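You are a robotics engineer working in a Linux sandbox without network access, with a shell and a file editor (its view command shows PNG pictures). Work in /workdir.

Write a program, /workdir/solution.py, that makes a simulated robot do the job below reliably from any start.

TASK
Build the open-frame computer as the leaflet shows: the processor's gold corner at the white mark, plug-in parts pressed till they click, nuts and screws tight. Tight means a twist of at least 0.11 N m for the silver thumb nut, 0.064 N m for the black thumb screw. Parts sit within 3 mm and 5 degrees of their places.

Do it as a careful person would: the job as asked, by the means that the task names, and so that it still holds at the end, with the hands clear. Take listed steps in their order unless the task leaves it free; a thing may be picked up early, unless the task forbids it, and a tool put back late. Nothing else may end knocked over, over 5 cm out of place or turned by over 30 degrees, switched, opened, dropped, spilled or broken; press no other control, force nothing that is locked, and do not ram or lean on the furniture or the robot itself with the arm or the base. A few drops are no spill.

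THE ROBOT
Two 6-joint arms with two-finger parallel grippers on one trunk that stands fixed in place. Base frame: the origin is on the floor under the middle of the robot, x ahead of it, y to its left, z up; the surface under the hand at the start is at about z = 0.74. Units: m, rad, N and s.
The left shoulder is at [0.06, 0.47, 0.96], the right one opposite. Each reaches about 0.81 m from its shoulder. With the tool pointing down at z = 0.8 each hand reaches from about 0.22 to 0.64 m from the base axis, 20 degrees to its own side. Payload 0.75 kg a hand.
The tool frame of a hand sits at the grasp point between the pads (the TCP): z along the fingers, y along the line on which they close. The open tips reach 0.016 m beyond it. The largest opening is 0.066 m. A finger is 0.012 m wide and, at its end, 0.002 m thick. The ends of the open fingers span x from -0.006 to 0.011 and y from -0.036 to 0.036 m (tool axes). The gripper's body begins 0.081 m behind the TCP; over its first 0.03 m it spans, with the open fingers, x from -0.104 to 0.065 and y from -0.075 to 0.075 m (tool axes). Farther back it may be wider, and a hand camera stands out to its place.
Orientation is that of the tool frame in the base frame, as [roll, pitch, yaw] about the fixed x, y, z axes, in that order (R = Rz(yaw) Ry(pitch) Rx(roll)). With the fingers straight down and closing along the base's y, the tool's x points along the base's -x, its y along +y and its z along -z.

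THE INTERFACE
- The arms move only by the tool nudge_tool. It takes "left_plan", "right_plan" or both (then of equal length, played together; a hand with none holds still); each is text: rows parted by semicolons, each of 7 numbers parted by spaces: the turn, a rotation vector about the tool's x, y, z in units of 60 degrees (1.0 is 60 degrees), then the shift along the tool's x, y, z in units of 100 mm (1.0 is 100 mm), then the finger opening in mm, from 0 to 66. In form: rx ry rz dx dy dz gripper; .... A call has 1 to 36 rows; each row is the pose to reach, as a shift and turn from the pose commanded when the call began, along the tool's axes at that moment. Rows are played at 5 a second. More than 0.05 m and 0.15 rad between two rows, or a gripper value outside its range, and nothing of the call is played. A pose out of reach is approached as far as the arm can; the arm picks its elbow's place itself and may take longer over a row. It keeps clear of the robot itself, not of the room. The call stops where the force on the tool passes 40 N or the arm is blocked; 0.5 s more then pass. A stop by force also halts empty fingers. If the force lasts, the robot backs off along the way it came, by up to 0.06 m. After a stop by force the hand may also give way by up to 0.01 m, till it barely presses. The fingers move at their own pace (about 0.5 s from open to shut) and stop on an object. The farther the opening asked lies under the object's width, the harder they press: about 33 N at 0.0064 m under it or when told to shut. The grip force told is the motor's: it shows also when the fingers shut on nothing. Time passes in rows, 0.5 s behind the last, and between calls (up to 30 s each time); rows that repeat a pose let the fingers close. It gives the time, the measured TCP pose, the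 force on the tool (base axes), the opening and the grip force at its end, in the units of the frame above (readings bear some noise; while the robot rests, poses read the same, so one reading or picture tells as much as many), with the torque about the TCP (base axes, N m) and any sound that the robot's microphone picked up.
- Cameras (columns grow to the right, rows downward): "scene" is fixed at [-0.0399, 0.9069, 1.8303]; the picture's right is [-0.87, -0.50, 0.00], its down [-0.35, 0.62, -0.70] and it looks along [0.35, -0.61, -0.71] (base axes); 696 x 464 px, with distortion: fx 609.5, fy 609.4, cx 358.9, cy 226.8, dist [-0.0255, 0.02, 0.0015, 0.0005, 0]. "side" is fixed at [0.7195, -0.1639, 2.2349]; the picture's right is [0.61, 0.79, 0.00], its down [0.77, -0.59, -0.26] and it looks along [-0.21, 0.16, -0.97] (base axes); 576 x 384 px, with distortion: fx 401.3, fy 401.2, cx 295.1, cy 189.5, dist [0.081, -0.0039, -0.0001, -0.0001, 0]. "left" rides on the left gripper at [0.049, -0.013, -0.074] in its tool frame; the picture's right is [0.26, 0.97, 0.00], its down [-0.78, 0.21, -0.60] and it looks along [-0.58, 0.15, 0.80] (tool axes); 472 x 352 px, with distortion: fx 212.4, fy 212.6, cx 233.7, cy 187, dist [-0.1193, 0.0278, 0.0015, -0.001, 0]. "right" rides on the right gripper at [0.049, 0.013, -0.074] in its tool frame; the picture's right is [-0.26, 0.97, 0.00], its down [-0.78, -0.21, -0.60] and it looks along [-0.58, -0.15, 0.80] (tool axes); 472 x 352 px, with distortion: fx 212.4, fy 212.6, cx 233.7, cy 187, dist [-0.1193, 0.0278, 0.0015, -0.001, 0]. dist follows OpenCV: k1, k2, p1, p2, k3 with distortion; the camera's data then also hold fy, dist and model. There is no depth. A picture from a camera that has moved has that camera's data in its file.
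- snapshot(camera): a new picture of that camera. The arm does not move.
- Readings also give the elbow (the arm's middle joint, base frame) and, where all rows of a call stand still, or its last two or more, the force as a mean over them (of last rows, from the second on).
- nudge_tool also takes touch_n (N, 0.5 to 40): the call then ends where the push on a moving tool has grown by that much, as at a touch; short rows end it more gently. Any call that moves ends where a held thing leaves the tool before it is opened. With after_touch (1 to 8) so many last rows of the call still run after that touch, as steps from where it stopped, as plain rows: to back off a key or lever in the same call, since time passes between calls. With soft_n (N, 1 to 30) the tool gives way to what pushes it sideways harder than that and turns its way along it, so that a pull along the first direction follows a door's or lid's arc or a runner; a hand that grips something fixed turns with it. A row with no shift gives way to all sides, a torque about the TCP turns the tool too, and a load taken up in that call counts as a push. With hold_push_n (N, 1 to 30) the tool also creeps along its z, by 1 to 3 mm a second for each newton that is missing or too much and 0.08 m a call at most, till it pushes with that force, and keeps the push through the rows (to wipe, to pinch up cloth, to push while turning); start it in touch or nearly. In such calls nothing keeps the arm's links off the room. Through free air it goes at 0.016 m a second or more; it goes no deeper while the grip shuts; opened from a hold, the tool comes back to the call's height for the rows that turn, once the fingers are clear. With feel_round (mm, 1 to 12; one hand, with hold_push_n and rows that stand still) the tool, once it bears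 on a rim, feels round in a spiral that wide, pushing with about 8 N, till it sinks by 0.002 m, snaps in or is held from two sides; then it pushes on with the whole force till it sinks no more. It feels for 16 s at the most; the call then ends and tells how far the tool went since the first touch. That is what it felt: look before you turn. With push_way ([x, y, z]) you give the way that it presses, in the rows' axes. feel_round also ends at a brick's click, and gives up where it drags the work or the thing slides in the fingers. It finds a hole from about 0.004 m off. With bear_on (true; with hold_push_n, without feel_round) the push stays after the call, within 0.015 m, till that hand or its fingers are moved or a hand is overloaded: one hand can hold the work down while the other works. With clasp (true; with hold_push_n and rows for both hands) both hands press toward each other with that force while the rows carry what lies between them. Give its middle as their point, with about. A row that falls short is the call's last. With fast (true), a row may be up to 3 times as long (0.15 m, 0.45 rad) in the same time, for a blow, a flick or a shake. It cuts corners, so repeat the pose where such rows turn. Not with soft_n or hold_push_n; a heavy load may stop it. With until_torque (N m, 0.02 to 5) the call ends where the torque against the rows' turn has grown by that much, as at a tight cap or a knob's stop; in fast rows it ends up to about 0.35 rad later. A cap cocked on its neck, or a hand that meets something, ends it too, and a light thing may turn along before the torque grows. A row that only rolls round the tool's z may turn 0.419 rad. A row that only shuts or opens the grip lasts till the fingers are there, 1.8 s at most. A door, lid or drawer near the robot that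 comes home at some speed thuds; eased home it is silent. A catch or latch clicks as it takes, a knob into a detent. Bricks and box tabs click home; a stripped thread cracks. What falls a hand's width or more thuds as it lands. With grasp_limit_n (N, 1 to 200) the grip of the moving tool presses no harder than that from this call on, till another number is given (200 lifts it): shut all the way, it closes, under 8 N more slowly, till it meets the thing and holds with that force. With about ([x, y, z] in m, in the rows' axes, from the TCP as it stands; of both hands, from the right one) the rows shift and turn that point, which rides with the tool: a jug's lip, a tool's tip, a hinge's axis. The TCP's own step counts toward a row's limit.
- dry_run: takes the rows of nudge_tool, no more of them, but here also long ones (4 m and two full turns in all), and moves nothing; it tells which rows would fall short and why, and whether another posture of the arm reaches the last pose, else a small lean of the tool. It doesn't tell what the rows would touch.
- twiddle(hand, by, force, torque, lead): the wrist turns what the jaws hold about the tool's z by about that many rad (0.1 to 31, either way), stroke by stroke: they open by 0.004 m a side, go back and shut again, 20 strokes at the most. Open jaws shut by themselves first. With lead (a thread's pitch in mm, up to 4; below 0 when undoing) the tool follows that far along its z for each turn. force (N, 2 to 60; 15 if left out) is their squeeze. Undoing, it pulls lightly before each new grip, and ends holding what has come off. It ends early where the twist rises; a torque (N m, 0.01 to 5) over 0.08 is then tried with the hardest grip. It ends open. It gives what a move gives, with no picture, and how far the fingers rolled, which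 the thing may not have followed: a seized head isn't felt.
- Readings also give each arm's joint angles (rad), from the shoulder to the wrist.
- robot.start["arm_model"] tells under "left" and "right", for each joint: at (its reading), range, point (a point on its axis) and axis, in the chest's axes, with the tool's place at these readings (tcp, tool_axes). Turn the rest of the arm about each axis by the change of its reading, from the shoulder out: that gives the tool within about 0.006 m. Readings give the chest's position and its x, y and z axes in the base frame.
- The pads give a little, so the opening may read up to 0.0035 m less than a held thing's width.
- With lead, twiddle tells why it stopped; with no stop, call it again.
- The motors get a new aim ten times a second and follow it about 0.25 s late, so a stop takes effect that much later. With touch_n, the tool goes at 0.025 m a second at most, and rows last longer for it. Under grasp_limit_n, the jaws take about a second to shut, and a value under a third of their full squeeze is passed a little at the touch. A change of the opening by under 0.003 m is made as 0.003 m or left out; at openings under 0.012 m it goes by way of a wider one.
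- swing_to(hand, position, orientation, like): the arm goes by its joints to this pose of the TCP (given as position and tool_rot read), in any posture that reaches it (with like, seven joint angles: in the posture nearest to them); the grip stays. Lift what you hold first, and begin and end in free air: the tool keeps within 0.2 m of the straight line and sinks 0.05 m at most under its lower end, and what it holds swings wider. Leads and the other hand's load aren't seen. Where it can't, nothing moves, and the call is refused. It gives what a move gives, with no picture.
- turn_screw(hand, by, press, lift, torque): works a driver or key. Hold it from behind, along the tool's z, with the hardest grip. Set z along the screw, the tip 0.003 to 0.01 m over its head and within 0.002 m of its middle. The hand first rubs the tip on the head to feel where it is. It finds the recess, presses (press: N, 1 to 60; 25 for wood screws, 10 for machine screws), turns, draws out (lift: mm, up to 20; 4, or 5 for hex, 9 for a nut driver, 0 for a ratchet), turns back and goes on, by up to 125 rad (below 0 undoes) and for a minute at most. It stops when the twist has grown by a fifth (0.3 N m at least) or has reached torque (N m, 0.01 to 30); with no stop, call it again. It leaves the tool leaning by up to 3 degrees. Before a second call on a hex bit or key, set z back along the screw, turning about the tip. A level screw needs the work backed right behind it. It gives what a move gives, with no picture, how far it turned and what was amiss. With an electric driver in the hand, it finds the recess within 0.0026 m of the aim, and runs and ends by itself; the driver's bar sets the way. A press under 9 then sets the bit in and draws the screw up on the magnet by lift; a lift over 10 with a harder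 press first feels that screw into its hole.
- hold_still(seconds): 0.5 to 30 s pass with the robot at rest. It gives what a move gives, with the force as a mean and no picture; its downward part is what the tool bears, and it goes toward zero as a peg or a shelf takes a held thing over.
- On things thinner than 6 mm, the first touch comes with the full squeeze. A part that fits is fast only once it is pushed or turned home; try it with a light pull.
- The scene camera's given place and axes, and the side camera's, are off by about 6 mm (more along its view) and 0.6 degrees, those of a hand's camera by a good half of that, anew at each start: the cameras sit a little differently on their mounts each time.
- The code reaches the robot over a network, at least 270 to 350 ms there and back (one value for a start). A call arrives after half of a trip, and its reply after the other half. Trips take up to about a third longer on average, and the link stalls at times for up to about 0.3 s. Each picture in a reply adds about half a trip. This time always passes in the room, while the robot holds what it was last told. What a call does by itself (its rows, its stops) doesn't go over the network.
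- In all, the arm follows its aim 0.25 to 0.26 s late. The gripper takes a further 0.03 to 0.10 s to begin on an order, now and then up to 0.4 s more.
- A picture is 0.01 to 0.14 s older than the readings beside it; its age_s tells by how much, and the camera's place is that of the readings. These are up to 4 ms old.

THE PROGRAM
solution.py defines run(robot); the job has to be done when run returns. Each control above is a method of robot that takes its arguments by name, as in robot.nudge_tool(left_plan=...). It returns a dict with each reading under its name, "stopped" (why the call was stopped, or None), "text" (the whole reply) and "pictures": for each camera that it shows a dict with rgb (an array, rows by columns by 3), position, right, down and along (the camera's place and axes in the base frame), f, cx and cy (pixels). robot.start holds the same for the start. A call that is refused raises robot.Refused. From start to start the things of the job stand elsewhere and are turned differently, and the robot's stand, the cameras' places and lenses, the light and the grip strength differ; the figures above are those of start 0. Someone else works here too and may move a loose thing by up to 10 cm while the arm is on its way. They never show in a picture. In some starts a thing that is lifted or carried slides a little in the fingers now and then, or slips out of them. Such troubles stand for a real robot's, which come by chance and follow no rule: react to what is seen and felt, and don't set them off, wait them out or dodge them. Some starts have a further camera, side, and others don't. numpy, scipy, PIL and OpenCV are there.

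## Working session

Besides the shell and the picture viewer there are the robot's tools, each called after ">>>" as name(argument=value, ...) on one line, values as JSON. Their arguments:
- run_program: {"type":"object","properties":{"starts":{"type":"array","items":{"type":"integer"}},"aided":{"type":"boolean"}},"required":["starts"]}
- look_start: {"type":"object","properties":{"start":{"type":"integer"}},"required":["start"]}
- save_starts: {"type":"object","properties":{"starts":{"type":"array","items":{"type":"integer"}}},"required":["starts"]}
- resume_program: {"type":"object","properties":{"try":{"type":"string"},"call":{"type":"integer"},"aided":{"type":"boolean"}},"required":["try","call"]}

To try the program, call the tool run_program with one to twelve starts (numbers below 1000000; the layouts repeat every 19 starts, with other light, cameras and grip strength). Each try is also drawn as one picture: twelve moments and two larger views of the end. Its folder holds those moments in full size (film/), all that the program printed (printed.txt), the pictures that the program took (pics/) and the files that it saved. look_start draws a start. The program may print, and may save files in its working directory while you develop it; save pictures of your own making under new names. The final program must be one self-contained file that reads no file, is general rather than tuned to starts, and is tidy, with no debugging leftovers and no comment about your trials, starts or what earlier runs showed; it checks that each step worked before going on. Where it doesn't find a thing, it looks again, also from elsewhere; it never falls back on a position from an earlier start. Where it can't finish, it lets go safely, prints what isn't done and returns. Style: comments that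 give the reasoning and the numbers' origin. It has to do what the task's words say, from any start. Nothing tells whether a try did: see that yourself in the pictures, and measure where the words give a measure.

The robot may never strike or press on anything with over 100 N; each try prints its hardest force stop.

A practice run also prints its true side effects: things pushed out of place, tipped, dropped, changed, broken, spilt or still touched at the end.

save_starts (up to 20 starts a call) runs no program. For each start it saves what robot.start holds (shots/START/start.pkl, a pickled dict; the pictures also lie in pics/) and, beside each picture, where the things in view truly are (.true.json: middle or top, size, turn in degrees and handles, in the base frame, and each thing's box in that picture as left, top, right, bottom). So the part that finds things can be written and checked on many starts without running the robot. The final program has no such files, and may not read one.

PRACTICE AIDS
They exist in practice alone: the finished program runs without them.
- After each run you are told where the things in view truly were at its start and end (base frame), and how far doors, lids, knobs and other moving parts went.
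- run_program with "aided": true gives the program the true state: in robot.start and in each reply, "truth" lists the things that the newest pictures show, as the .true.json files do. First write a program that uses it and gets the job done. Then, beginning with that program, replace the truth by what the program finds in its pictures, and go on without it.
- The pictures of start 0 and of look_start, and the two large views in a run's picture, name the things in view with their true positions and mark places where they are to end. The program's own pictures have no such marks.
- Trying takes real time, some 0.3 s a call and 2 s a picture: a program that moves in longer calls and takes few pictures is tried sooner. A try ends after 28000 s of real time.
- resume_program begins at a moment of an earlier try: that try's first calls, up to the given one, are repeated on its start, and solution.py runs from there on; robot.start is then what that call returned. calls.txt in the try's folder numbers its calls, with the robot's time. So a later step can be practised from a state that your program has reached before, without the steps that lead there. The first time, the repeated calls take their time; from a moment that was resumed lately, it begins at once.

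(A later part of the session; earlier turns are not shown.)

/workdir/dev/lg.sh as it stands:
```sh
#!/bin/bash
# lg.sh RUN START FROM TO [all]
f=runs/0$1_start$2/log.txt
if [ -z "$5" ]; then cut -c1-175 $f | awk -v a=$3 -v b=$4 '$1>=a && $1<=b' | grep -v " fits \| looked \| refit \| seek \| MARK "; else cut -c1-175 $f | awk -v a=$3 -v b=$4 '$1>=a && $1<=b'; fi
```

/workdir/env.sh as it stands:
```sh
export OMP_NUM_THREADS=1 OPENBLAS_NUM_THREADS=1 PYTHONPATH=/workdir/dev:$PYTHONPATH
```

```bash
cd /workdir; cat src/i_find.py src/i_small.py
```

```text
# ----------------------------------------------------------------------------------------------
# Finding things.
# ----------------------------------------------------------------------------------------------

# Where each part stands in its holder, if it is there.
HOLDERS = {
    'processor': ('left tray', at(-115.4, 55.5, 14.4)), 'heat shield': ('left tray', at(-55, 55, 6)),
    'memory 1': ('left tray', at(-50, -40, 6)), 'memory 2': ('left tray', at(-50, -88, 6)),
    'disk': ('left tray', at(100, -75, 6)), 'socket frame': ('right tray', at(-50, 45, 14)),
    'sound card': ('right tray', at(20.1, -8.2, 7)), 'fan': ('left tray', at(10, 50, 6)),
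    'cooler': ('left tray', at(114.5, 50, 6)), 'graphics card': ('right tray', at(90.6, 23.9, 7))}


@functools.cache
def as_sought(name):
    """A tray is plain grey and may be half covered, so it is sought together with the parts that stand in it."""
    if not name.endswith('tray'):
        return PARTS[name]
    solids = PARTS[name].shape.solids
    for other, (holder, T) in list(HOLDERS.items())[:7]:
        if holder == name:
            solids = solids + placed(PARTS[other.rstrip(' 12')].shape.solids, T[:3, 3] / MM)
    return Part(Shape(solids))


class MAP:
    """A grid over the bench, for maps of heights above the table."""
    LOW, STEP, SHAPE = np.array([0.1, -0.7]), 3 * MM, (300, 467)

    @classmethod
    def cells(cls, points):
        cells = np.clip(np.rint((points[..., :2] - cls.LOW) / cls.STEP), 0, np.subtract(cls.SHAPE, 1)).astype(np.int32)
        return cells[..., 0], cells[..., 1]


def region_round(place, reach):
    """A rectangle round a place, as far as it is on the table and within reach."""
    return np.clip(np.array([place[:2] - reach, place[:2] + reach]), (0.17, -0.6), (0.82, 0.6))


def within(region, place):
    return bool(((place[:2] > region[0]) & (place[:2] < region[1])).all())


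def pushed(mm):
    """The doubt about something that may have slid on the table by about so much."""
    return spread(np.array([mm, mm, 0]), np.array([0, 0, mm / 4]))


Guess = collections.namedtuple('Guess', 'merit T belief colour')


class Finder(Mover):
    GOOD = 0.38  # the merit of a right guess is 0.4 to 0.75, that of a wrong one mostly under 0.35

    def evidence(self, views):
        return [Evidence(self.refresh(view)) for view in views]

    def heights(self, skip=None):
        """The height of the known things over each cell of the map."""
        heights = np.zeros(MAP.SHAPE, np.float32)
        solids = [apply(thing.T, corners) for thing in self.things.values() if thing.found and thing is not skip
                  for corners in thing.part.shape.corners]
        for corners in sorted(solids, key=lambda corners: corners[:, 2].max()):
            cv2.fillConvexPoly(heights, cv2.convexHull(np.column_stack(MAP.cells(corners)[::-1])), corners[:, 2].max() - TABLE)
        return heights

    def map_clutter(self, views):
        """Marks where the pictures show something else than the table or a tray, such as a cable."""
        xy = MAP.LOW + np.moveaxis(np.indices(MAP.SHAPE), 0, -1) * MAP.STEP
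        points, odd, seen = np.insert(xy, 2, TABLE, axis=2), 0, 0.1
        for e in self.evidence(views):
            pixels, depth = e.view.project(points)
            sight = e.view.inside(pixels) & (depth > 0.05) & (depth < e.view.lookup(e.depth, pixels) + 15 * MM)
            odd, seen = odd + sight * (e.view.lookup(e.known - e.anything, pixels) < -2), seen + sight
        self.clutter = (cv2.blur(odd / seen, (3, 3)) > 0.4).astype(np.float32)

    def oddness(self, thing):
        """From 0 to 2: how far a loose thing is from lying as it can, and how deep it is in something else."""
        tilt = np.arccos(np.clip((thing.part.rests @ (thing.T @ thing.part.likes)[:, 2, :3].T).max(), -1, 1))
        points = apply(thing.T, thing.part.cloud)
        gaps = [points[:, 2] - TABLE, *(t.part.shape.gap(apply(inv(t.T), points))
                                        for t in self.things.values() if t.found and t is not thing)]
        return np.clip(tilt / (25 * DEG) - 0.3, 0, 1) + np.clip(abs(np.min(gaps)) / (6 * MM) - 0.5, 0, 1)

    def weigh(self, thing, evidence, T, cov, J=None, lying=True):
        """Tries a pose in the views that show most of it. Its merit is mainly the share of edges that fit."""
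        before, shape = self.belief.saved(), thing.part.shape
        self.put(thing, T, cov, J)
        seen = np.array([e.score(shape, T[None])[1][0] for e in evidence])
        fits = [self.track(thing, evidence[k].view, 0.1) for k in np.argsort(-seen)[:3] if seen[k] >= min(0.15 * seen.max(), 600)]
        gain, pixels = np.sum([e.score(shape, (e.T @ inv(self.refresh(e.view).T) @ thing.T)[None]) for e in evidence], 0)[:, 0]
        edges = sum(fit.quality * fit.weight for fit in fits) / (sum(fit.weight for fit in fits) + 10)
        merit = edges + 0.06 * gain / (pixels + 30) - (0.1 * self.oddness(thing) if thing.part.loose and lying else 0)
        guess = Guess(merit, thing.T, self.belief.saved(), gain / (pixels + 30))
        self.belief.restore(before)
        thing.found = False
        return guess

    def guesses(self, thing, evidence, places, count=6):
        """Poses near these places, the best first."""
        part = thing.part
        if part.loose:
            yaws, cov = np.arange(0, 360, 15), spread(0.1 * part.shape.radius / MM + 1.5, 9)
        else:  # These stand flat on the table and roughly face the robot.
            yaws, cov = np.arange(-45, 46, 15), spread(np.array([20, 20, 0.3]), np.array([0.1, 0.1, 5]))
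        # A part that has dropped may lie on the board, whose slots and sockets are up to 26 mm high.
        levels = np.clip(cv2.medianBlur(self.heights(), 5)[MAP.cells(places)] - 6 * MM, 0, 20 * MM) * part.loose
        found = sorted((search(part, evidence, place, count, yaws, level) for place, level in zip(places, levels)),
                       key=lambda poses: -poses[0][0])
        found = [[(score, T) for score, T in poses if part.loose or T[0, 0] > 0.6] for poses in found]
        poses = [T for rank, poses in enumerate(found) for _, T in poses[:max(1, count - 3 * rank)]]
        return sorted((self.weigh(thing, evidence, T, cov) for T in poses), key=lambda guess: -guess.merit)

    def adopt(self, thing, guess, least):
        if guess.merit > least:
            self.belief.restore(guess.belief)
            thing.found = True
        return thing.found

    def in_holder(self, thing):
        holder, local = HOLDERS[thing.name]
        holder = self.things[holder]
        return holder.T @ local, spread(1.2, 1.5), lever(holder.T[:3, :3] @ local[:3, 3]) @ holder.J

    def track_fixed(self, thing, view):
        """The frame and the trays only stand on the table. One that is in plain view but does not fit has been pushed along."""
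        fit = self.track(thing, view, 0.3)
        if fit.quality < 0.3 and fit.weight > 80:
            before = self.belief.saved()
            self.belief.loosen(thing.estimate, pushed(12))
            again = self.track(thing, view, 0.42)
            self.note('refit', thing.name, fit.quality, fit.weight, again.quality, change(fit.T, again.T)[:3] / MM)
            if again.quality <= 0.42:
                self.belief.restore(before)

    def glance(self, arm, *things):
        """A picture from where the hand is. The fixed things in it tell where that is; then the named things are fitted."""
        view = self.view(arm)
        for name in ('frame', 'left tray', 'right tray'):
            if self.things[name].found:
                self.track_fixed(self.things[name], view)
        view.fits = [self.track(thing, view) for thing in things]
        return view

    def look(self, target, distance, elevations=(75, 60, 45), points=None, earlier=(), arms=None, skip=None):
        """Looks at a place with the hand that is better placed, and from another side than in the earlier views."""
        def price(cameras):
            ways = -cameras[:, :3, 2]
            return sum(2.5 * np.exp((ways @ -view.T[:3, 2] - 1) / 0.12) for view in earlier)

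        arms = arms or sorted(self.arms, key=lambda arm: norm(arm.shoulder - target))
        for arm, farther in itertools.product(arms, (0, 0.04, 0.1)):
            if not arm.held:
                with contextlib.suppress(Trouble):
                    self.clear_for(arm, target)
                    self.go(arm, self.viewpoint(arm, target, distance + farther, elevations, points, price, skip), arm.OPEN)
                    return self.glance(arm)
        raise Trouble('no place to look from')

    def seek(self, thing, region, views=()):
        """Finds a loose thing: from afar, then from near by and from other sides until one pose clearly wins."""
        thing.found, views, part = False, list(views), thing.part
        distance = np.clip(0.115 + 1.5 * part.shape.radius, 0, 0.27)
        low, high = np.array(region)
        spots = (low + (high - low) * share for share in itertools.cycle([(0.5, 0.5), (0.3, 0.8), (0.7, 0.2), (0.3, 0.2), (0.7, 0.8)]))
        for attempt in range(11):
            guesses, near = [], []
            if views:
                evidence = self.evidence(views[-4:])
                guesses = self.guesses(thing, evidence, seeds(part.shape, evidence, region, 3 if part.shape.radius > 0.03 else 5))
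            if guesses:
                best = guesses[0]
                middle = apply(best.T, part.shape.centre)
                near = [view for view in views if hasattr(view, 'aim') and norm(view.aim - middle) < 0.02 + part.shape.radius / 2]
                rival = max((g.merit for g in guesses if apart(part, g.T, best.T) > 0.45), default=0)
                self.note('seek', thing.name, attempt, best.merit, rival, len(near), middle, best.T[2, :3])
                if near and best.merit - rival > (0.12, 0.06, 0)[min(len(near), 3) - 1] and self.adopt(thing, best, self.GOOD - 0.02 * len(near)):
                    return
            if guesses and best.merit > 0.2 and len(near) < 3:
                # While the hand goes there, the guess stands in as an obstacle.
                self.put(thing, best.T, spread(5, 5))
                points = apply(best.T, part.cloud[::7])
                views.append(self.look(middle, distance, points=points[points[:, 2] > middle[2]], earlier=near, skip=thing))
                views[-1].aim, thing.found = middle, False
            else:
                views.append(self.look(np.r_[next(spots), TABLE], 0.27, (80, 65), earlier=views[-2:]))
        raise Trouble(f'the {thing.kind} was not found')

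    def find_fixed(self, name, region, views, least):
        thing = self.things[name]
        for attempt in range(4):
            evidence = self.evidence(views[-4:])
            thing.part = as_sought(name)
            guesses = self.guesses(thing, evidence, seeds(thing.part.shape, evidence, region, 2), 5)
            thing.part = PARTS[name]
            if guesses and self.adopt(thing, guesses[0], least):
                return
            views.append(self.look(np.r_[np.mean(region, 0), TABLE], 0.36, (70, 55), earlier=views[-2:]))
        raise Trouble(f'the {name} was not found')


# ----------------------------------------------------------------------------------------------
# Nuts and screws are too small and too plain for a search by colour. They are spotted as marks on
# the bare table or tray, and then every way that they can lie is tried in close pictures.
# ----------------------------------------------------------------------------------------------

def blurred(image, sigma):
    return cv2.GaussianBlur(image.astype(np.float32), (0, 0), sigma)


def square(half):
    return np.stack(np.meshgrid(*[np.arange(-half, half + 1.0)] * 2), -1)


def lies(kind, step):
    """Turns of a nut or screw, about step degrees apart. A nut may also lean on an edge, or rest on its cone."""
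    tilts = (0, 16, 47, 90, 180) if kind == 'nut' else (0, 90, 180)
    return np.array([rz(yaw) @ ry(tilt) for tilt in tilts
                     for yaw in np.linspace(0, 360, max(1, int(360 * np.sin(tilt * DEG) / step)), endpoint=False)])


class Match:
    """How well a nut or screw fits one picture, for each of some turns and each shift of up to 11 pixels round a place."""
    SHIFT, HALF = 11, 28

    def __init__(self, kind, evidence, place, turns):
        view, part = evidence.view, PARTS[kind]
        pixel, depth = view.project(place)
        self.view, self.pixel, self.scale = view, pixel, view.f / depth * MM
        shiny, dark = self.signs(kind, evidence, square(self.HALF + self.SHIFT) + pixel.round())
        shifts = square(self.SHIFT).reshape(-1, 2) / self.scale * MM @ view.T[:3, :2].T
        patch = square(self.HALF) + pixel.round()
        rays = view.rays(patch)
        # The camera's own place is only good to about 1.5 mm.
        slack = -0.03 * ((square(4) / self.scale / 1.5) ** 2).sum(-1)
        self.scores = []
        for R in turns:
            view.scene[kind] = part.shape, pose(R, place - R @ part.centre)
            far, _, material, normal = view.cast(patch, {kind: view.scene[kind]})
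            area = (far < view.lookup(evidence.depth, patch) + 12 * MM) / self.scale ** 2
            # Metal only stands out where it mirrors what is overhead, not where it mirrors the ground.
            sky = 0.5 + 0.5 * (rays - 2 * (rays * normal).sum(-1, keepdims=True) * normal)[..., 2] / np.linalg.norm(rays, axis=-1)
            score = sum(cv2.matchTemplate(np.float32(sign), np.float32(weight * (material == MATERIAL[name])), cv2.TM_CCORR)
                        for sign, weight, name in ((shiny, area * sky, 'metal'), (dark, area, 'black')))
            edges = Edges(view, kind, view.scene[kind][1], 0.7)
            if edges.count >= 8:
                edges.weight = np.maximum(edges.weight, 0.7)
                score += edges.score(np.c_[shifts, 0 * shifts]).reshape(score.shape) / (edges.weight.sum() + 5)
            # As a nut, anything scores some 0.25 more. With that taken off, the two kinds can be compared.
            self.scores.append(grey_dilation(score - 0.25 * (kind == 'nut'), structure=slack, mode='nearest'))
        del view.scene[kind]

    def signs(self, kind, evidence, pixels):
        """What a square mm of metal, and one of black, adds to the score at these pixels (weights set on close pictures).

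        The ends of a nut are told by the dark spot of its hole, those of a screw by the bright streak of its stem.
        """
        light, metal, black = (self.view.lookup(plane, pixels) for plane in (
            self.view.image[..., 0], evidence.gain(MATERIAL['metal']), evidence.gain(MATERIAL['black'])))
        if kind == 'nut':  # Unlike a thin shadow, a hole is darker than what lies on both sides of it along any line.
            grid = square(int(4 * self.scale))
            lines = (np.abs(grid @ rz(np.arange(0, 180, 30))[:, :2, 0].T) < 0.6) & ((grid ** 2).sum(-1) < len(grid) ** 2 / 4)[..., None]
            spot = np.min([cv2.morphologyEx(light, cv2.MORPH_BLACKHAT, np.uint8(line)) for line in lines.T], 0)
            return 1e-3 * metal, 0.07 * (np.minimum(spot, 0.7) - 0.12)
        disc = cv2.getStructuringElement(cv2.MORPH_ELLIPSE, (int(6.5 * self.scale) | 1,) * 2)
        return 2e-3 * metal + 0.017 * np.minimum(cv2.morphologyEx(light, cv2.MORPH_TOPHAT, disc), 0.8), 4e-4 * black

    def at(self, turn_index, places):
        cells = np.float32(self.view.project(places)[0] - self.pixel + self.SHIFT)
        return cv2.remap(self.scores[turn_index], cells[None], None, cv2.INTER_LINEAR)[0]


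Spot = collections.namedtuple('Spot', 'score kind T place')


class Surveyor(Finder):
    SMALL_GOOD = 0.21  # in close pictures a nut or screw scores 0.25 or more, a bare place 0.16 at most

    def ground(self):
        """The map of heights, without pins and the like."""
        return cv2.medianBlur(self.heights(), 5)

    def marks(self, kind, evidence, region, count):
        """Places where the ground differs from the ground round it: darker for a screw, brighter or in hue for a nut."""
        step = 1.5 * MM
        xy = np.stack(np.meshgrid(*(np.arange(a, b, step) for a, b in zip(*region))), -1)
        height, heat, sights = self.ground()[MAP.cells(xy)], 0, 0.5
        for e in evidence:
            pixels, depth = e.view.project(np.dstack([xy, TABLE + height]))
            image = cv2.remap(e.image, np.float32(pixels), None, cv2.INTER_LINEAR)
            sight = e.view.inside(pixels) & (depth > 0.04) & (depth < e.view.lookup(e.depth, pixels) + 5 * MM)
            odd, plain = np.zeros(height.shape), np.zeros(height.shape)
            for level in (0, 6, 17.5):  # the table, a tray, and the screws' block or the board
                flat = weight = cv2.erode(np.uint8(sight & (np.abs(height / MM - level) < 2)), np.ones((3, 3)))
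                for _ in range(2):
                    off = image - blurred(image * weight[..., None], 10) / (blurred(weight, 10)[..., None] + 1e-6)
                    weight = flat * np.exp(-(off ** 2).sum(-1) / 0.1)
                sign = (np.maximum(off[..., 0], 0) + 1.5 * np.linalg.norm(off[..., 1:], axis=-1) - 0.08 if kind == 'nut'
                        else -off[..., 0] - 0.15)
                odd, plain = odd + flat * np.clip(sign, 0, 0.45), plain + flat
            spot = blurred(odd, 3.3) / np.maximum(blurred(plain, 3.3), 0.5) - 0.8 * blurred(odd, 10) / np.maximum(blurred(plain, 10), 0.3)
            # The part's middle is some 7 mm up, so it shows against the ground behind it.
            behind = np.float32((xy + (xy - e.T[:2, 3]) * 7 * MM / (e.T[2, 3] - TABLE) - xy[0, 0]) / step)
            seen = cv2.remap(np.minimum(2 * blurred(plain, 3.3), 1), behind, None, cv2.INTER_LINEAR)
            heat, sights = heat + cv2.remap(spot, behind, None, cv2.INTER_LINEAR) * seen, sights + seen
        heat = np.float32(heat / sights)
        peaks = (heat >= cv2.dilate(heat, np.ones((11, 11)))) & (heat > 0.01)
        return np.dstack([xy, TABLE + height + 7 * MM])[peaks][np.argsort(-heat[peaks])[:count]]

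    def ranking(self, kind, matches, place, turns):
        """For each turn the best score and pose within 7 mm of a place, resting on the ground; the best first."""
        part, xy, ground = PARTS[kind], square(10).reshape(-1, 2) * 0.7 * MM + place[:2], self.ground()
        levels = np.concatenate([spread_by(ground, np.ones((3, 3)))[MAP.cells(xy)] for spread_by in (cv2.erode, cv2.dilate)])
        points = part.shape.points - part.centre
        thick, ranked = np.linalg.norm(points[:, :2], axis=1) > 3 * MM, []
        for k, R in enumerate(turns):
            # A screw's stem may reach down into a hole.
            places = np.c_[np.r_[xy, xy], TABLE + np.maximum(levels - (points[thick] @ R[2]).min(), -(points @ R[2]).min())]
            scores = np.mean([match.at(k, places) for match in matches], 0) - 0.04 * (R[2, 2] < -0.9)
            ranked.append(Spot(scores.max(), kind, pose(R, places[scores.argmax()] - R @ part.centre), places[scores.argmax()]))
        return sorted(ranked, key=lambda spot: -spot.score)

    def best_lie(self, kind, evidence, place, step):
        turns = lies(kind, step)
        return self.ranking(kind, [Match(kind, e, place, turns) for e in evidence], place, turns)[0]

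    def loose_small(self):
        return [thing for thing in self.things.values() if thing.kind in ('nut', 'screw') and not (thing.base or thing.arm)]

    def inspect(self, thing, place):
        """Looks closely at a place, from above and then from the sides, until one way of lying clearly wins."""
        for each in self.loose_small():
            each.found &= each is not thing and norm(each.centre - place) > 14 * MM
        turns, evidence, matches = lies(thing.kind, 12), [], []
        for margin in (np.inf, 0.2, 0.12, 0.06, 0):
            views = [e.view for e in evidence]
            evidence += self.evidence([self.look(place, 0.125, (60, 45, 75) if views else (85, 75, 60), place[None], views)])
            matches.append(Match(thing.kind, evidence[-1], place, turns))
            best, *others = self.ranking(thing.kind, matches, place, turns)
            place, rival = best.place, next(spot for spot in others if spot.T[:3, 2] @ best.T[:3, 2] < 0.8)
            self.note('inspect', thing.name, best.score, rival.score, place * 1e3, best.T[:3, 2])
            if best.score < self.SMALL_GOOD - 0.1 / len(evidence):
                return False
            if best.score - rival.score >= margin:
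                break
        other = self.best_lie('screw' if thing.kind == 'nut' else 'nut', evidence[:3], place, 20)
        self.note('as other', other.score)
        if other.score > best.score:
            return False
        about = lever(best.T[:3, 3] - place)
        doubt = about @ spread(np.array([2, 2, 1]), np.array([3, 3, 6])) @ about.T
        return self.adopt(thing, self.weigh(thing, evidence, best.T, doubt, lying=False), -np.inf)

    def sweep(self, region):
        """Views from 0.19 m that cover a region between them."""
        counts = np.ceil((region[1] - region[0]) / (0.18, 0.13)).astype(int)
        views = []
        for cell in np.ndindex(*counts):
            with contextlib.suppress(Trouble):
                place = np.r_[region[0] + (region[1] - region[0]) * (cell + np.array(0.5)) / counts, TABLE + 6 * MM]
                views.append(self.look(place, 0.19, (80, 65), earlier=views[-1:]))
        return views

    def spot_small(self, region):
        """The likely places of the loose nuts and screws in a region. They are put there roughly, to keep the fingers off them."""
        views, loose, spots = self.sweep(region), self.loose_small(), []
        for thing in loose:
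            thing.found &= not within(region, thing.centre)
        evidence = self.evidence(views)
        for kind in sorted({thing.kind for thing in loose}):
            for place in self.marks(kind, evidence, region, 8 if kind == 'nut' else 5):
                sights = [e for e in evidence if e.at(place[None], np.zeros(1, int))[2][0]]
                if sights:
                    spots.append(self.best_lie(kind, sorted(sights, key=lambda e: norm(e.T[:3, 3] - place))[:2], place, 45))
        spots = [spot for spot in sorted(spots, key=lambda spot: -spot.score)
                 if all(other.score < spot.score + 0.15 or norm(other.place - spot.place) > 14 * MM for other in spots)]
        self.note('marks', *[f'{spot.kind[0]}{spot.score:.2f}@{spot.place[0]*1e3:.0f},{spot.place[1]*1e3:.0f}' for spot in spots[:9]])
        for spot, thing in itertools.product(spots, loose):
            vacant = all(norm(each.centre - spot.place) > 14 * MM for each in loose if each.found)
            if thing.kind == spot.kind and spot.score > self.SMALL_GOOD and vacant and not thing.found:
                self.put(thing, spot.T, spread(3, 10))
        return spots

    def seek_small(self, thing, region, rejected):
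        spots = [spot for spot in self.spot_small(region) if spot.kind == thing.kind and spot.score > 0.02
                 and all(norm(spot.place - place) > 10 * MM for place in rejected)]
        for spot in spots[:4]:
            if self.inspect(thing, spot.place):
                return
            rejected.append(spot.place)
        thing.found = False
        raise Trouble(f'the {thing.kind} was not found')

    def home_region(self, thing):
        """Round the holder that a part belongs to, as far as it may have tumbled."""
        holder, local = HOLDERS.get(thing.name, ('right tray', at(-135, 0, 0)))
        return region_round((self.things[holder].T @ local)[:3, 3], (0.2, 0.2) if thing.name in HOLDERS else (0.085, 0.19))

    def find(self, thing):
        """Seeks a thing round where it last was, then where it belongs, then farther and farther afield."""
        last, home, rejected = thing.centre, self.home_region(thing), []
        regions = [home, region_round(np.mean(home, 0), (0.22, 0.3))]
        if last[2] > TABLE:
            regions.insert(int(thing.part.round and within(home, last)), region_round(last, (0.13, 0.13)))
            regions.append(region_round(last, (0.25, 0.3)))
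        for region in regions:
            with contextlib.suppress(Trouble):
                return self.seek_small(thing, region, rejected) if thing.part.round else self.seek(thing, region)
        raise Trouble(f'the {thing.kind} was not found')

    def find_gold(self, thing):
        """The processor's outline is the same after a quarter turn. Only the yellow of one corner tells how it lies."""
        turns, corner = pose(rz(np.arange(4) * 90)), np.array([(-18, 18, 2), (-18, 15, 2), (-15, 18, 2), (-16, 16, 2)]) * MM
        views, yellow = [], 0
        for _ in range(3):
            views.append(self.look(thing.centre, 0.125, (85, 75, 60), apply(thing.T @ turns, corner[0] + Z * 4 * MM), views, skip=thing))
            self.track(thing, views[-1])
            yellow += views[-1].lookup(views[-1].image[..., 2], views[-1].project(apply(thing.T @ turns, corner))[0]).mean(1)
            self.note('gold', yellow)
            if np.diff(np.sort(yellow))[-1] > 0.5:  # Gold reads 1.3 or more, the board 0.5 at most.
                break
        thing.estimate.value = thing.estimate.value @ turns[np.argmax(yellow)]

    def confirm(self, thing, view):
        """Makes sure that a view shows a thing where it is believed to be."""
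        if thing.part.round:
            thing.found = False
            match = Match(thing.kind, self.evidence([view])[0], thing.centre, [thing.T[:3, :3]])
            quality = match.at(0, thing.centre + np.insert(square(3).reshape(-1, 2), 2, 0, axis=1) * MM).max()
            thing.found = quality > 0.12
            if thing.found:
                self.track(thing, view)
        else:
            quality = self.track(thing, view, 0.25).quality
            thing.found = quality > 0.25
        self.note('confirm', thing.name, quality)
        if not thing.found:
            raise Trouble(f'the {thing.kind} is not where it was')

    def survey(self):
        """Looks over the bench from above the tallest thing, and finds everything on it."""
        views = {arm: [self.view(arm, self.link.start['pictures'][arm.side])] for arm in self.arms}
        for arm in self.arms:
            self.track_fingers(views[arm][0])
            views[arm].append(self.look(np.array([0.41, 0.06 * arm.sign, TABLE]), 0.36, (70, 60), arms=[arm]))
            self.track_fingers(views[arm][1])
            if arm.side == 'left':
                self.find_fixed('frame', ((0.25, -0.25), (0.6, 0.25)), views[arm], 0.5)
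            middle = self.things['frame'].centre[:2]
            for shift, distance, elevations in (((0, 0.31), 0.36, (80, 70)), ((0.17, 0.33), 0.34, (65, 55))):
                views[arm].append(self.look(np.r_[middle + shift * np.array([1, arm.sign]), TABLE], distance, elevations, arms=[arm]))
            beside = middle + [0, 0.31 * arm.sign]
            self.find_fixed(arm.side + ' tray', (beside - 0.15, beside + 0.15), views[arm], 0.42)
            evidence = self.evidence(views[arm][1:])
            for name, (holder, _) in HOLDERS.items():
                if holder == arm.side + ' tray':
                    self.adopt(self.things[name], self.weigh(self.things[name], evidence, *self.in_holder(self.things[name])), 0.22)
        left, right = self.arms
        for name, region, arm, least in (('leaflet', ((0.6, -0.5), (0.9, 0.1)), right, 0.8), ('cloth', ((0.6, -0.1), (0.95, 0.5)), left, 0.2)):
            with contextlib.suppress(Trouble):
                self.find_fixed(name, region, views[arm][:], least)
        for thing in sorted(self.things.values(), key=lambda thing: -thing.part.shape.radius):
            if thing.name in HOLDERS and not thing.found:
                with contextlib.suppress(Trouble):
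                    self.seek(thing, self.home_region(thing), views[self.arms[HOLDERS[thing.name][0] == 'right tray']])
        self.map_clutter(views[left][1:] + views[right][1:])
        self.floor = TABLE
        self.spot_small(self.home_region(self.things['nut 1']))
```

```bash
cd /workdir; . ./env.sh; grep "marks" runs/028_start150/log.txt | head -3 | cut -c1-220; dev/lg.sh 28 150 212 290 | cut -c1-200; timeout 200 python3 dev/show.py 28_150:19,21,216,218,220,222,224,226,228 "right tray" 0 raw
```

```text
21 79 marks n0.95@262,-198 s0.61@232,-356 s0.61@225,-292 s0.38@199,-231 s0.38@313,-143 n0.20@210,-242 n-0.14@222,-377 n-0.16@230,-113 n-0.19@228,-80
114 296 marks n1.08@262,-198 n0.79@205,-237 s0.64@226,-291 s0.62@231,-355 s0.34@260,-348 n0.00@223,-424 n-0.04@220,-387 n-0.07@304,-133 n-0.10@226,-113
213 564 marks s0.52@226,-291 s0.49@232,-355 s0.33@262,-348 s0.29@202,-232 n0.20@212,-241 s0.14@317,-173 n0.00@210,-272 n-0.04@210,-218 n-0.09@237,-101
213 564 marks s0.52@226,-291 s0.49@232,-355 s0.33@262,-348 s0.29@202,-232 n0.20@212,-241 s0.14@317,-173 n0.00@210,-272 n-0.04@210,-218 n-0.09@237,-101
215 578 inspect nut 2 0.168 0.122 [207.5 -237.9 749] [-0.276 0 0.961]
217 582 inspect nut 2 0.157 0.117 [206.8 -237.2 749] [-0.276 0 0.961]
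221 590 marks s0.66@232,-355 s0.62@226,-291 n0.44@206,-237 s0.14@306,-235 n-0.07@235,-138 n-0.07@274,-132 n-0.12@316,-129 n-0.13@332,-130 n-0.15@300,-129
241 652 marks s0.49@228,-290 s0.49@263,-349 s0.31@201,-240 s0.30@244,-366 n0.29@239,-359 n0.17@212,-234 n0.00@442,-363 n0.00@240,-19 n0.00@450,-337
244 673 inspect nut 2 0.223 0.212 [234 -359 754.3] [-0.978 0.208 0]
246 680 inspect nut 2 0.169 0.15 [234 -357.6 754.5] [0.195 -0.195 0.961]
248 689 inspect nut 2 0.0885 0.0858 [234 -356.9 754.3] [0.105 -0.995 0]
271 768 marks s0.77@232,-356 s0.68@227,-292 n0.51@207,-238 s0.46@408,-231 s0.31@242,-364 s0.10@256,-355 n0.07@446,-261 n0.02@404,-350 n0.00@453,-347
274 788 inspect nut 2 0 0 [449.8 -267.8 860.2] [0 0 1]
274 788 TROUBLE nut 2 the nut was not found
282 808 marks s0.64@225,-292 s0.56@233,-356 s0.33@199,-234 s0.17@310,-174 n0.14@215,-241 s0.10@311,-240 n0.10@260,-346 n-0.12@237,-390 n-0.12@237,-104
284 822 inspect nut 2 0.168 0.128 [209.6 -237.1 748.8] [-0.914 -0.407 0]
286 826 inspect nut 2 0.131 0.0901 [209.6 -237.8 748.8] [-0.914 -0.407 0]
288 832 inspect nut 2 0.0675 0.0464 [263.2 -350.9 754.3] [-0.105 -0.995 0]
```

View /tmp/a.png

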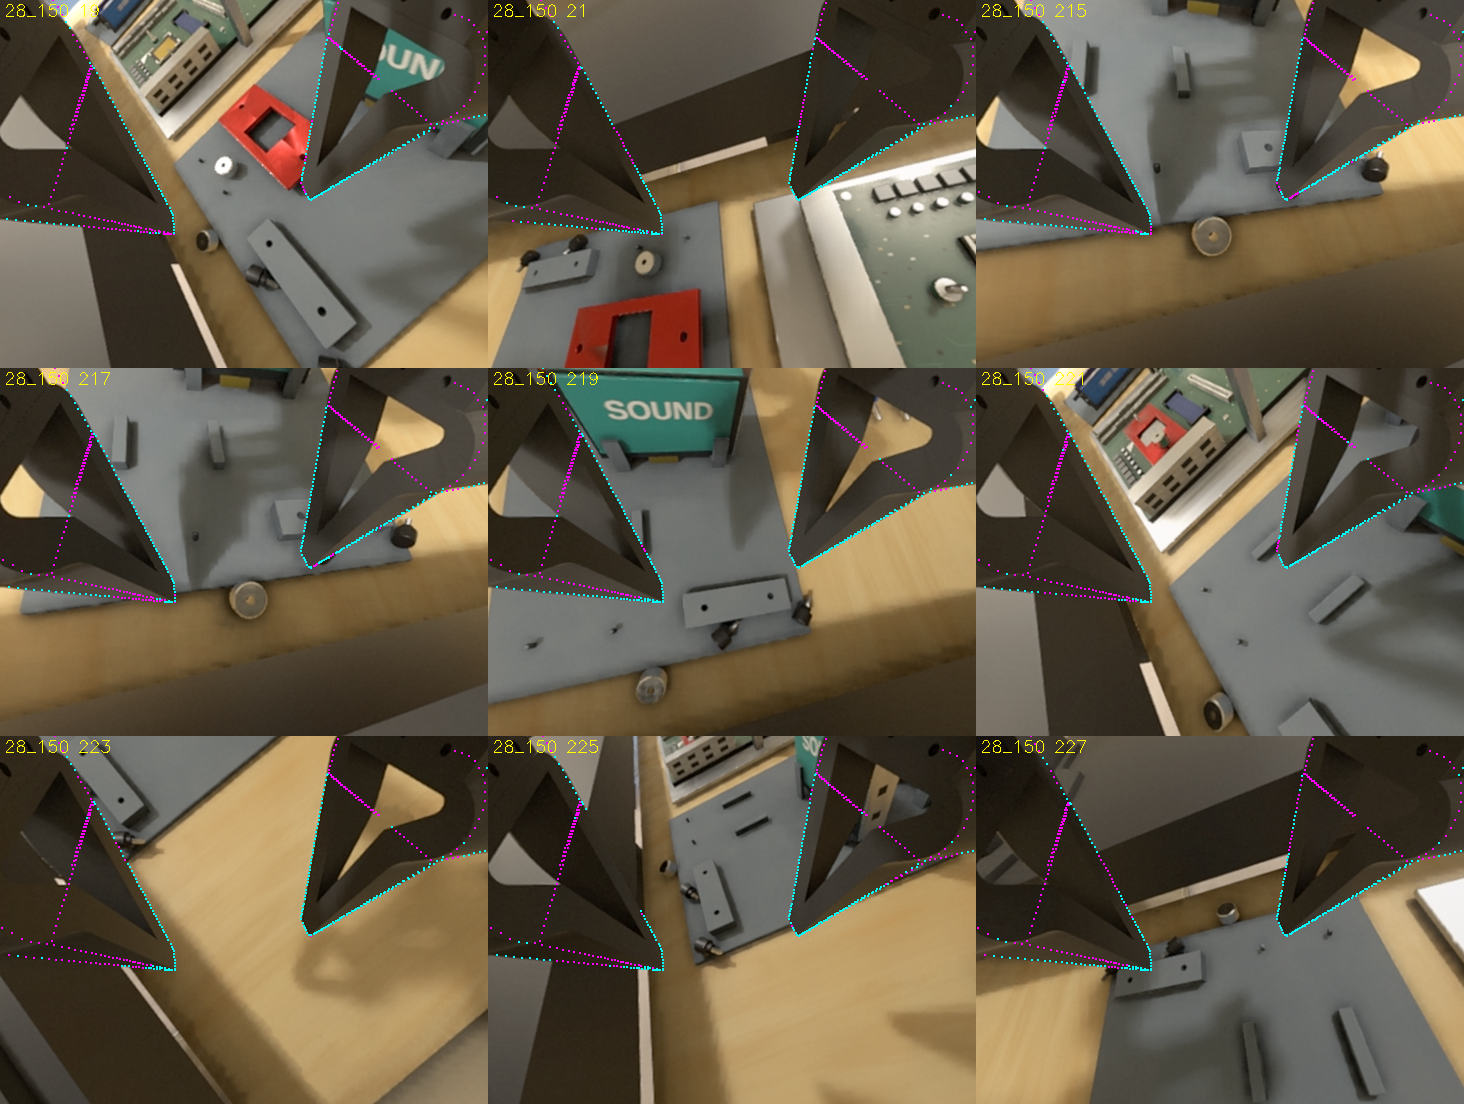

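```bash
cd /workdir; wc -l src/*; cat dev/build.py; cat src/z_run.txt
```

```text
   295 src/a_geom.py
    16 src/b_mat.py
   223 src/c_parts.py
   356 src/d_vision.py
    61 src/e_filter.py
   194 src/f_arm.py
    89 src/g_bench.py
   205 src/h_moves.py
   202 src/i_find.py
   269 src/i_small.py
   349 src/j_hand.py
   394 src/k_build.py
    15 src/z_run.txt
  2668 total
"""concatenate the sources into one module"""
import sys,glob,types
def text(files): return ''.join(open(f).read() for f in files)
def load(upto='z'):
    m=types.ModuleType('S'); 
    for f in sorted(glob.glob('/workdir/src/*.py')):
        if f.split('/')[-1][0]<=upto: exec(compile(open(f).read(),f,'exec'),m.__dict__)
    return m
if __name__=='__main__':
    open('/workdir/solution.py','w').write(text(sorted(glob.glob('/workdir/src/*.py'))+sys.argv[1:]))
    import ast,builtins
    src=open('/workdir/solution.py').read(); tree=ast.parse(src); known=set(dir(builtins)); attrs=set()
    for n in ast.walk(tree):
        if isinstance(n,(ast.FunctionDef,ast.ClassDef)): known.add(n.name); attrs.add(n.name)
        elif isinstance(n,ast.Name) and not isinstance(n.ctx,ast.Load): known.add(n.id); attrs.add(n.id)
        elif isinstance(n,ast.arg): known.add(n.arg)
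        elif isinstance(n,ast.alias): known.add((n.asname or n.name).split('.')[0])
        elif isinstance(n,ast.ExceptHandler) and n.name: known.add(n.name)
        elif isinstance(n,ast.Attribute) and not isinstance(n.ctx,ast.Load): attrs.add(n.attr)
    for n in ast.walk(tree):
        if isinstance(n,ast.Name) and n.id not in known: print('UNDEFINED',n.id,n.lineno)
        if isinstance(n,ast.Attribute) and isinstance(n.value,ast.Name) and n.value.id in('self','arm','thing') and n.attr not in attrs: print('NO ATTR',n.attr,n.lineno)
    print(src.count('\n'),'lines')


def run(robot):
    builder, left = Builder(robot), list(STEPS)
    try:
        builder.survey()
        while left:
            builder.install(left[0])
            left.pop(0)
        builder.check_catches()
        print('The computer is built.')
    except Trouble as trouble:
        print(f'Not finished: {trouble}.' + (' Not fitted: ' + ', '.join(step.name for step in left) + '.') * bool(left))
    finally:
        builder.finish()
```

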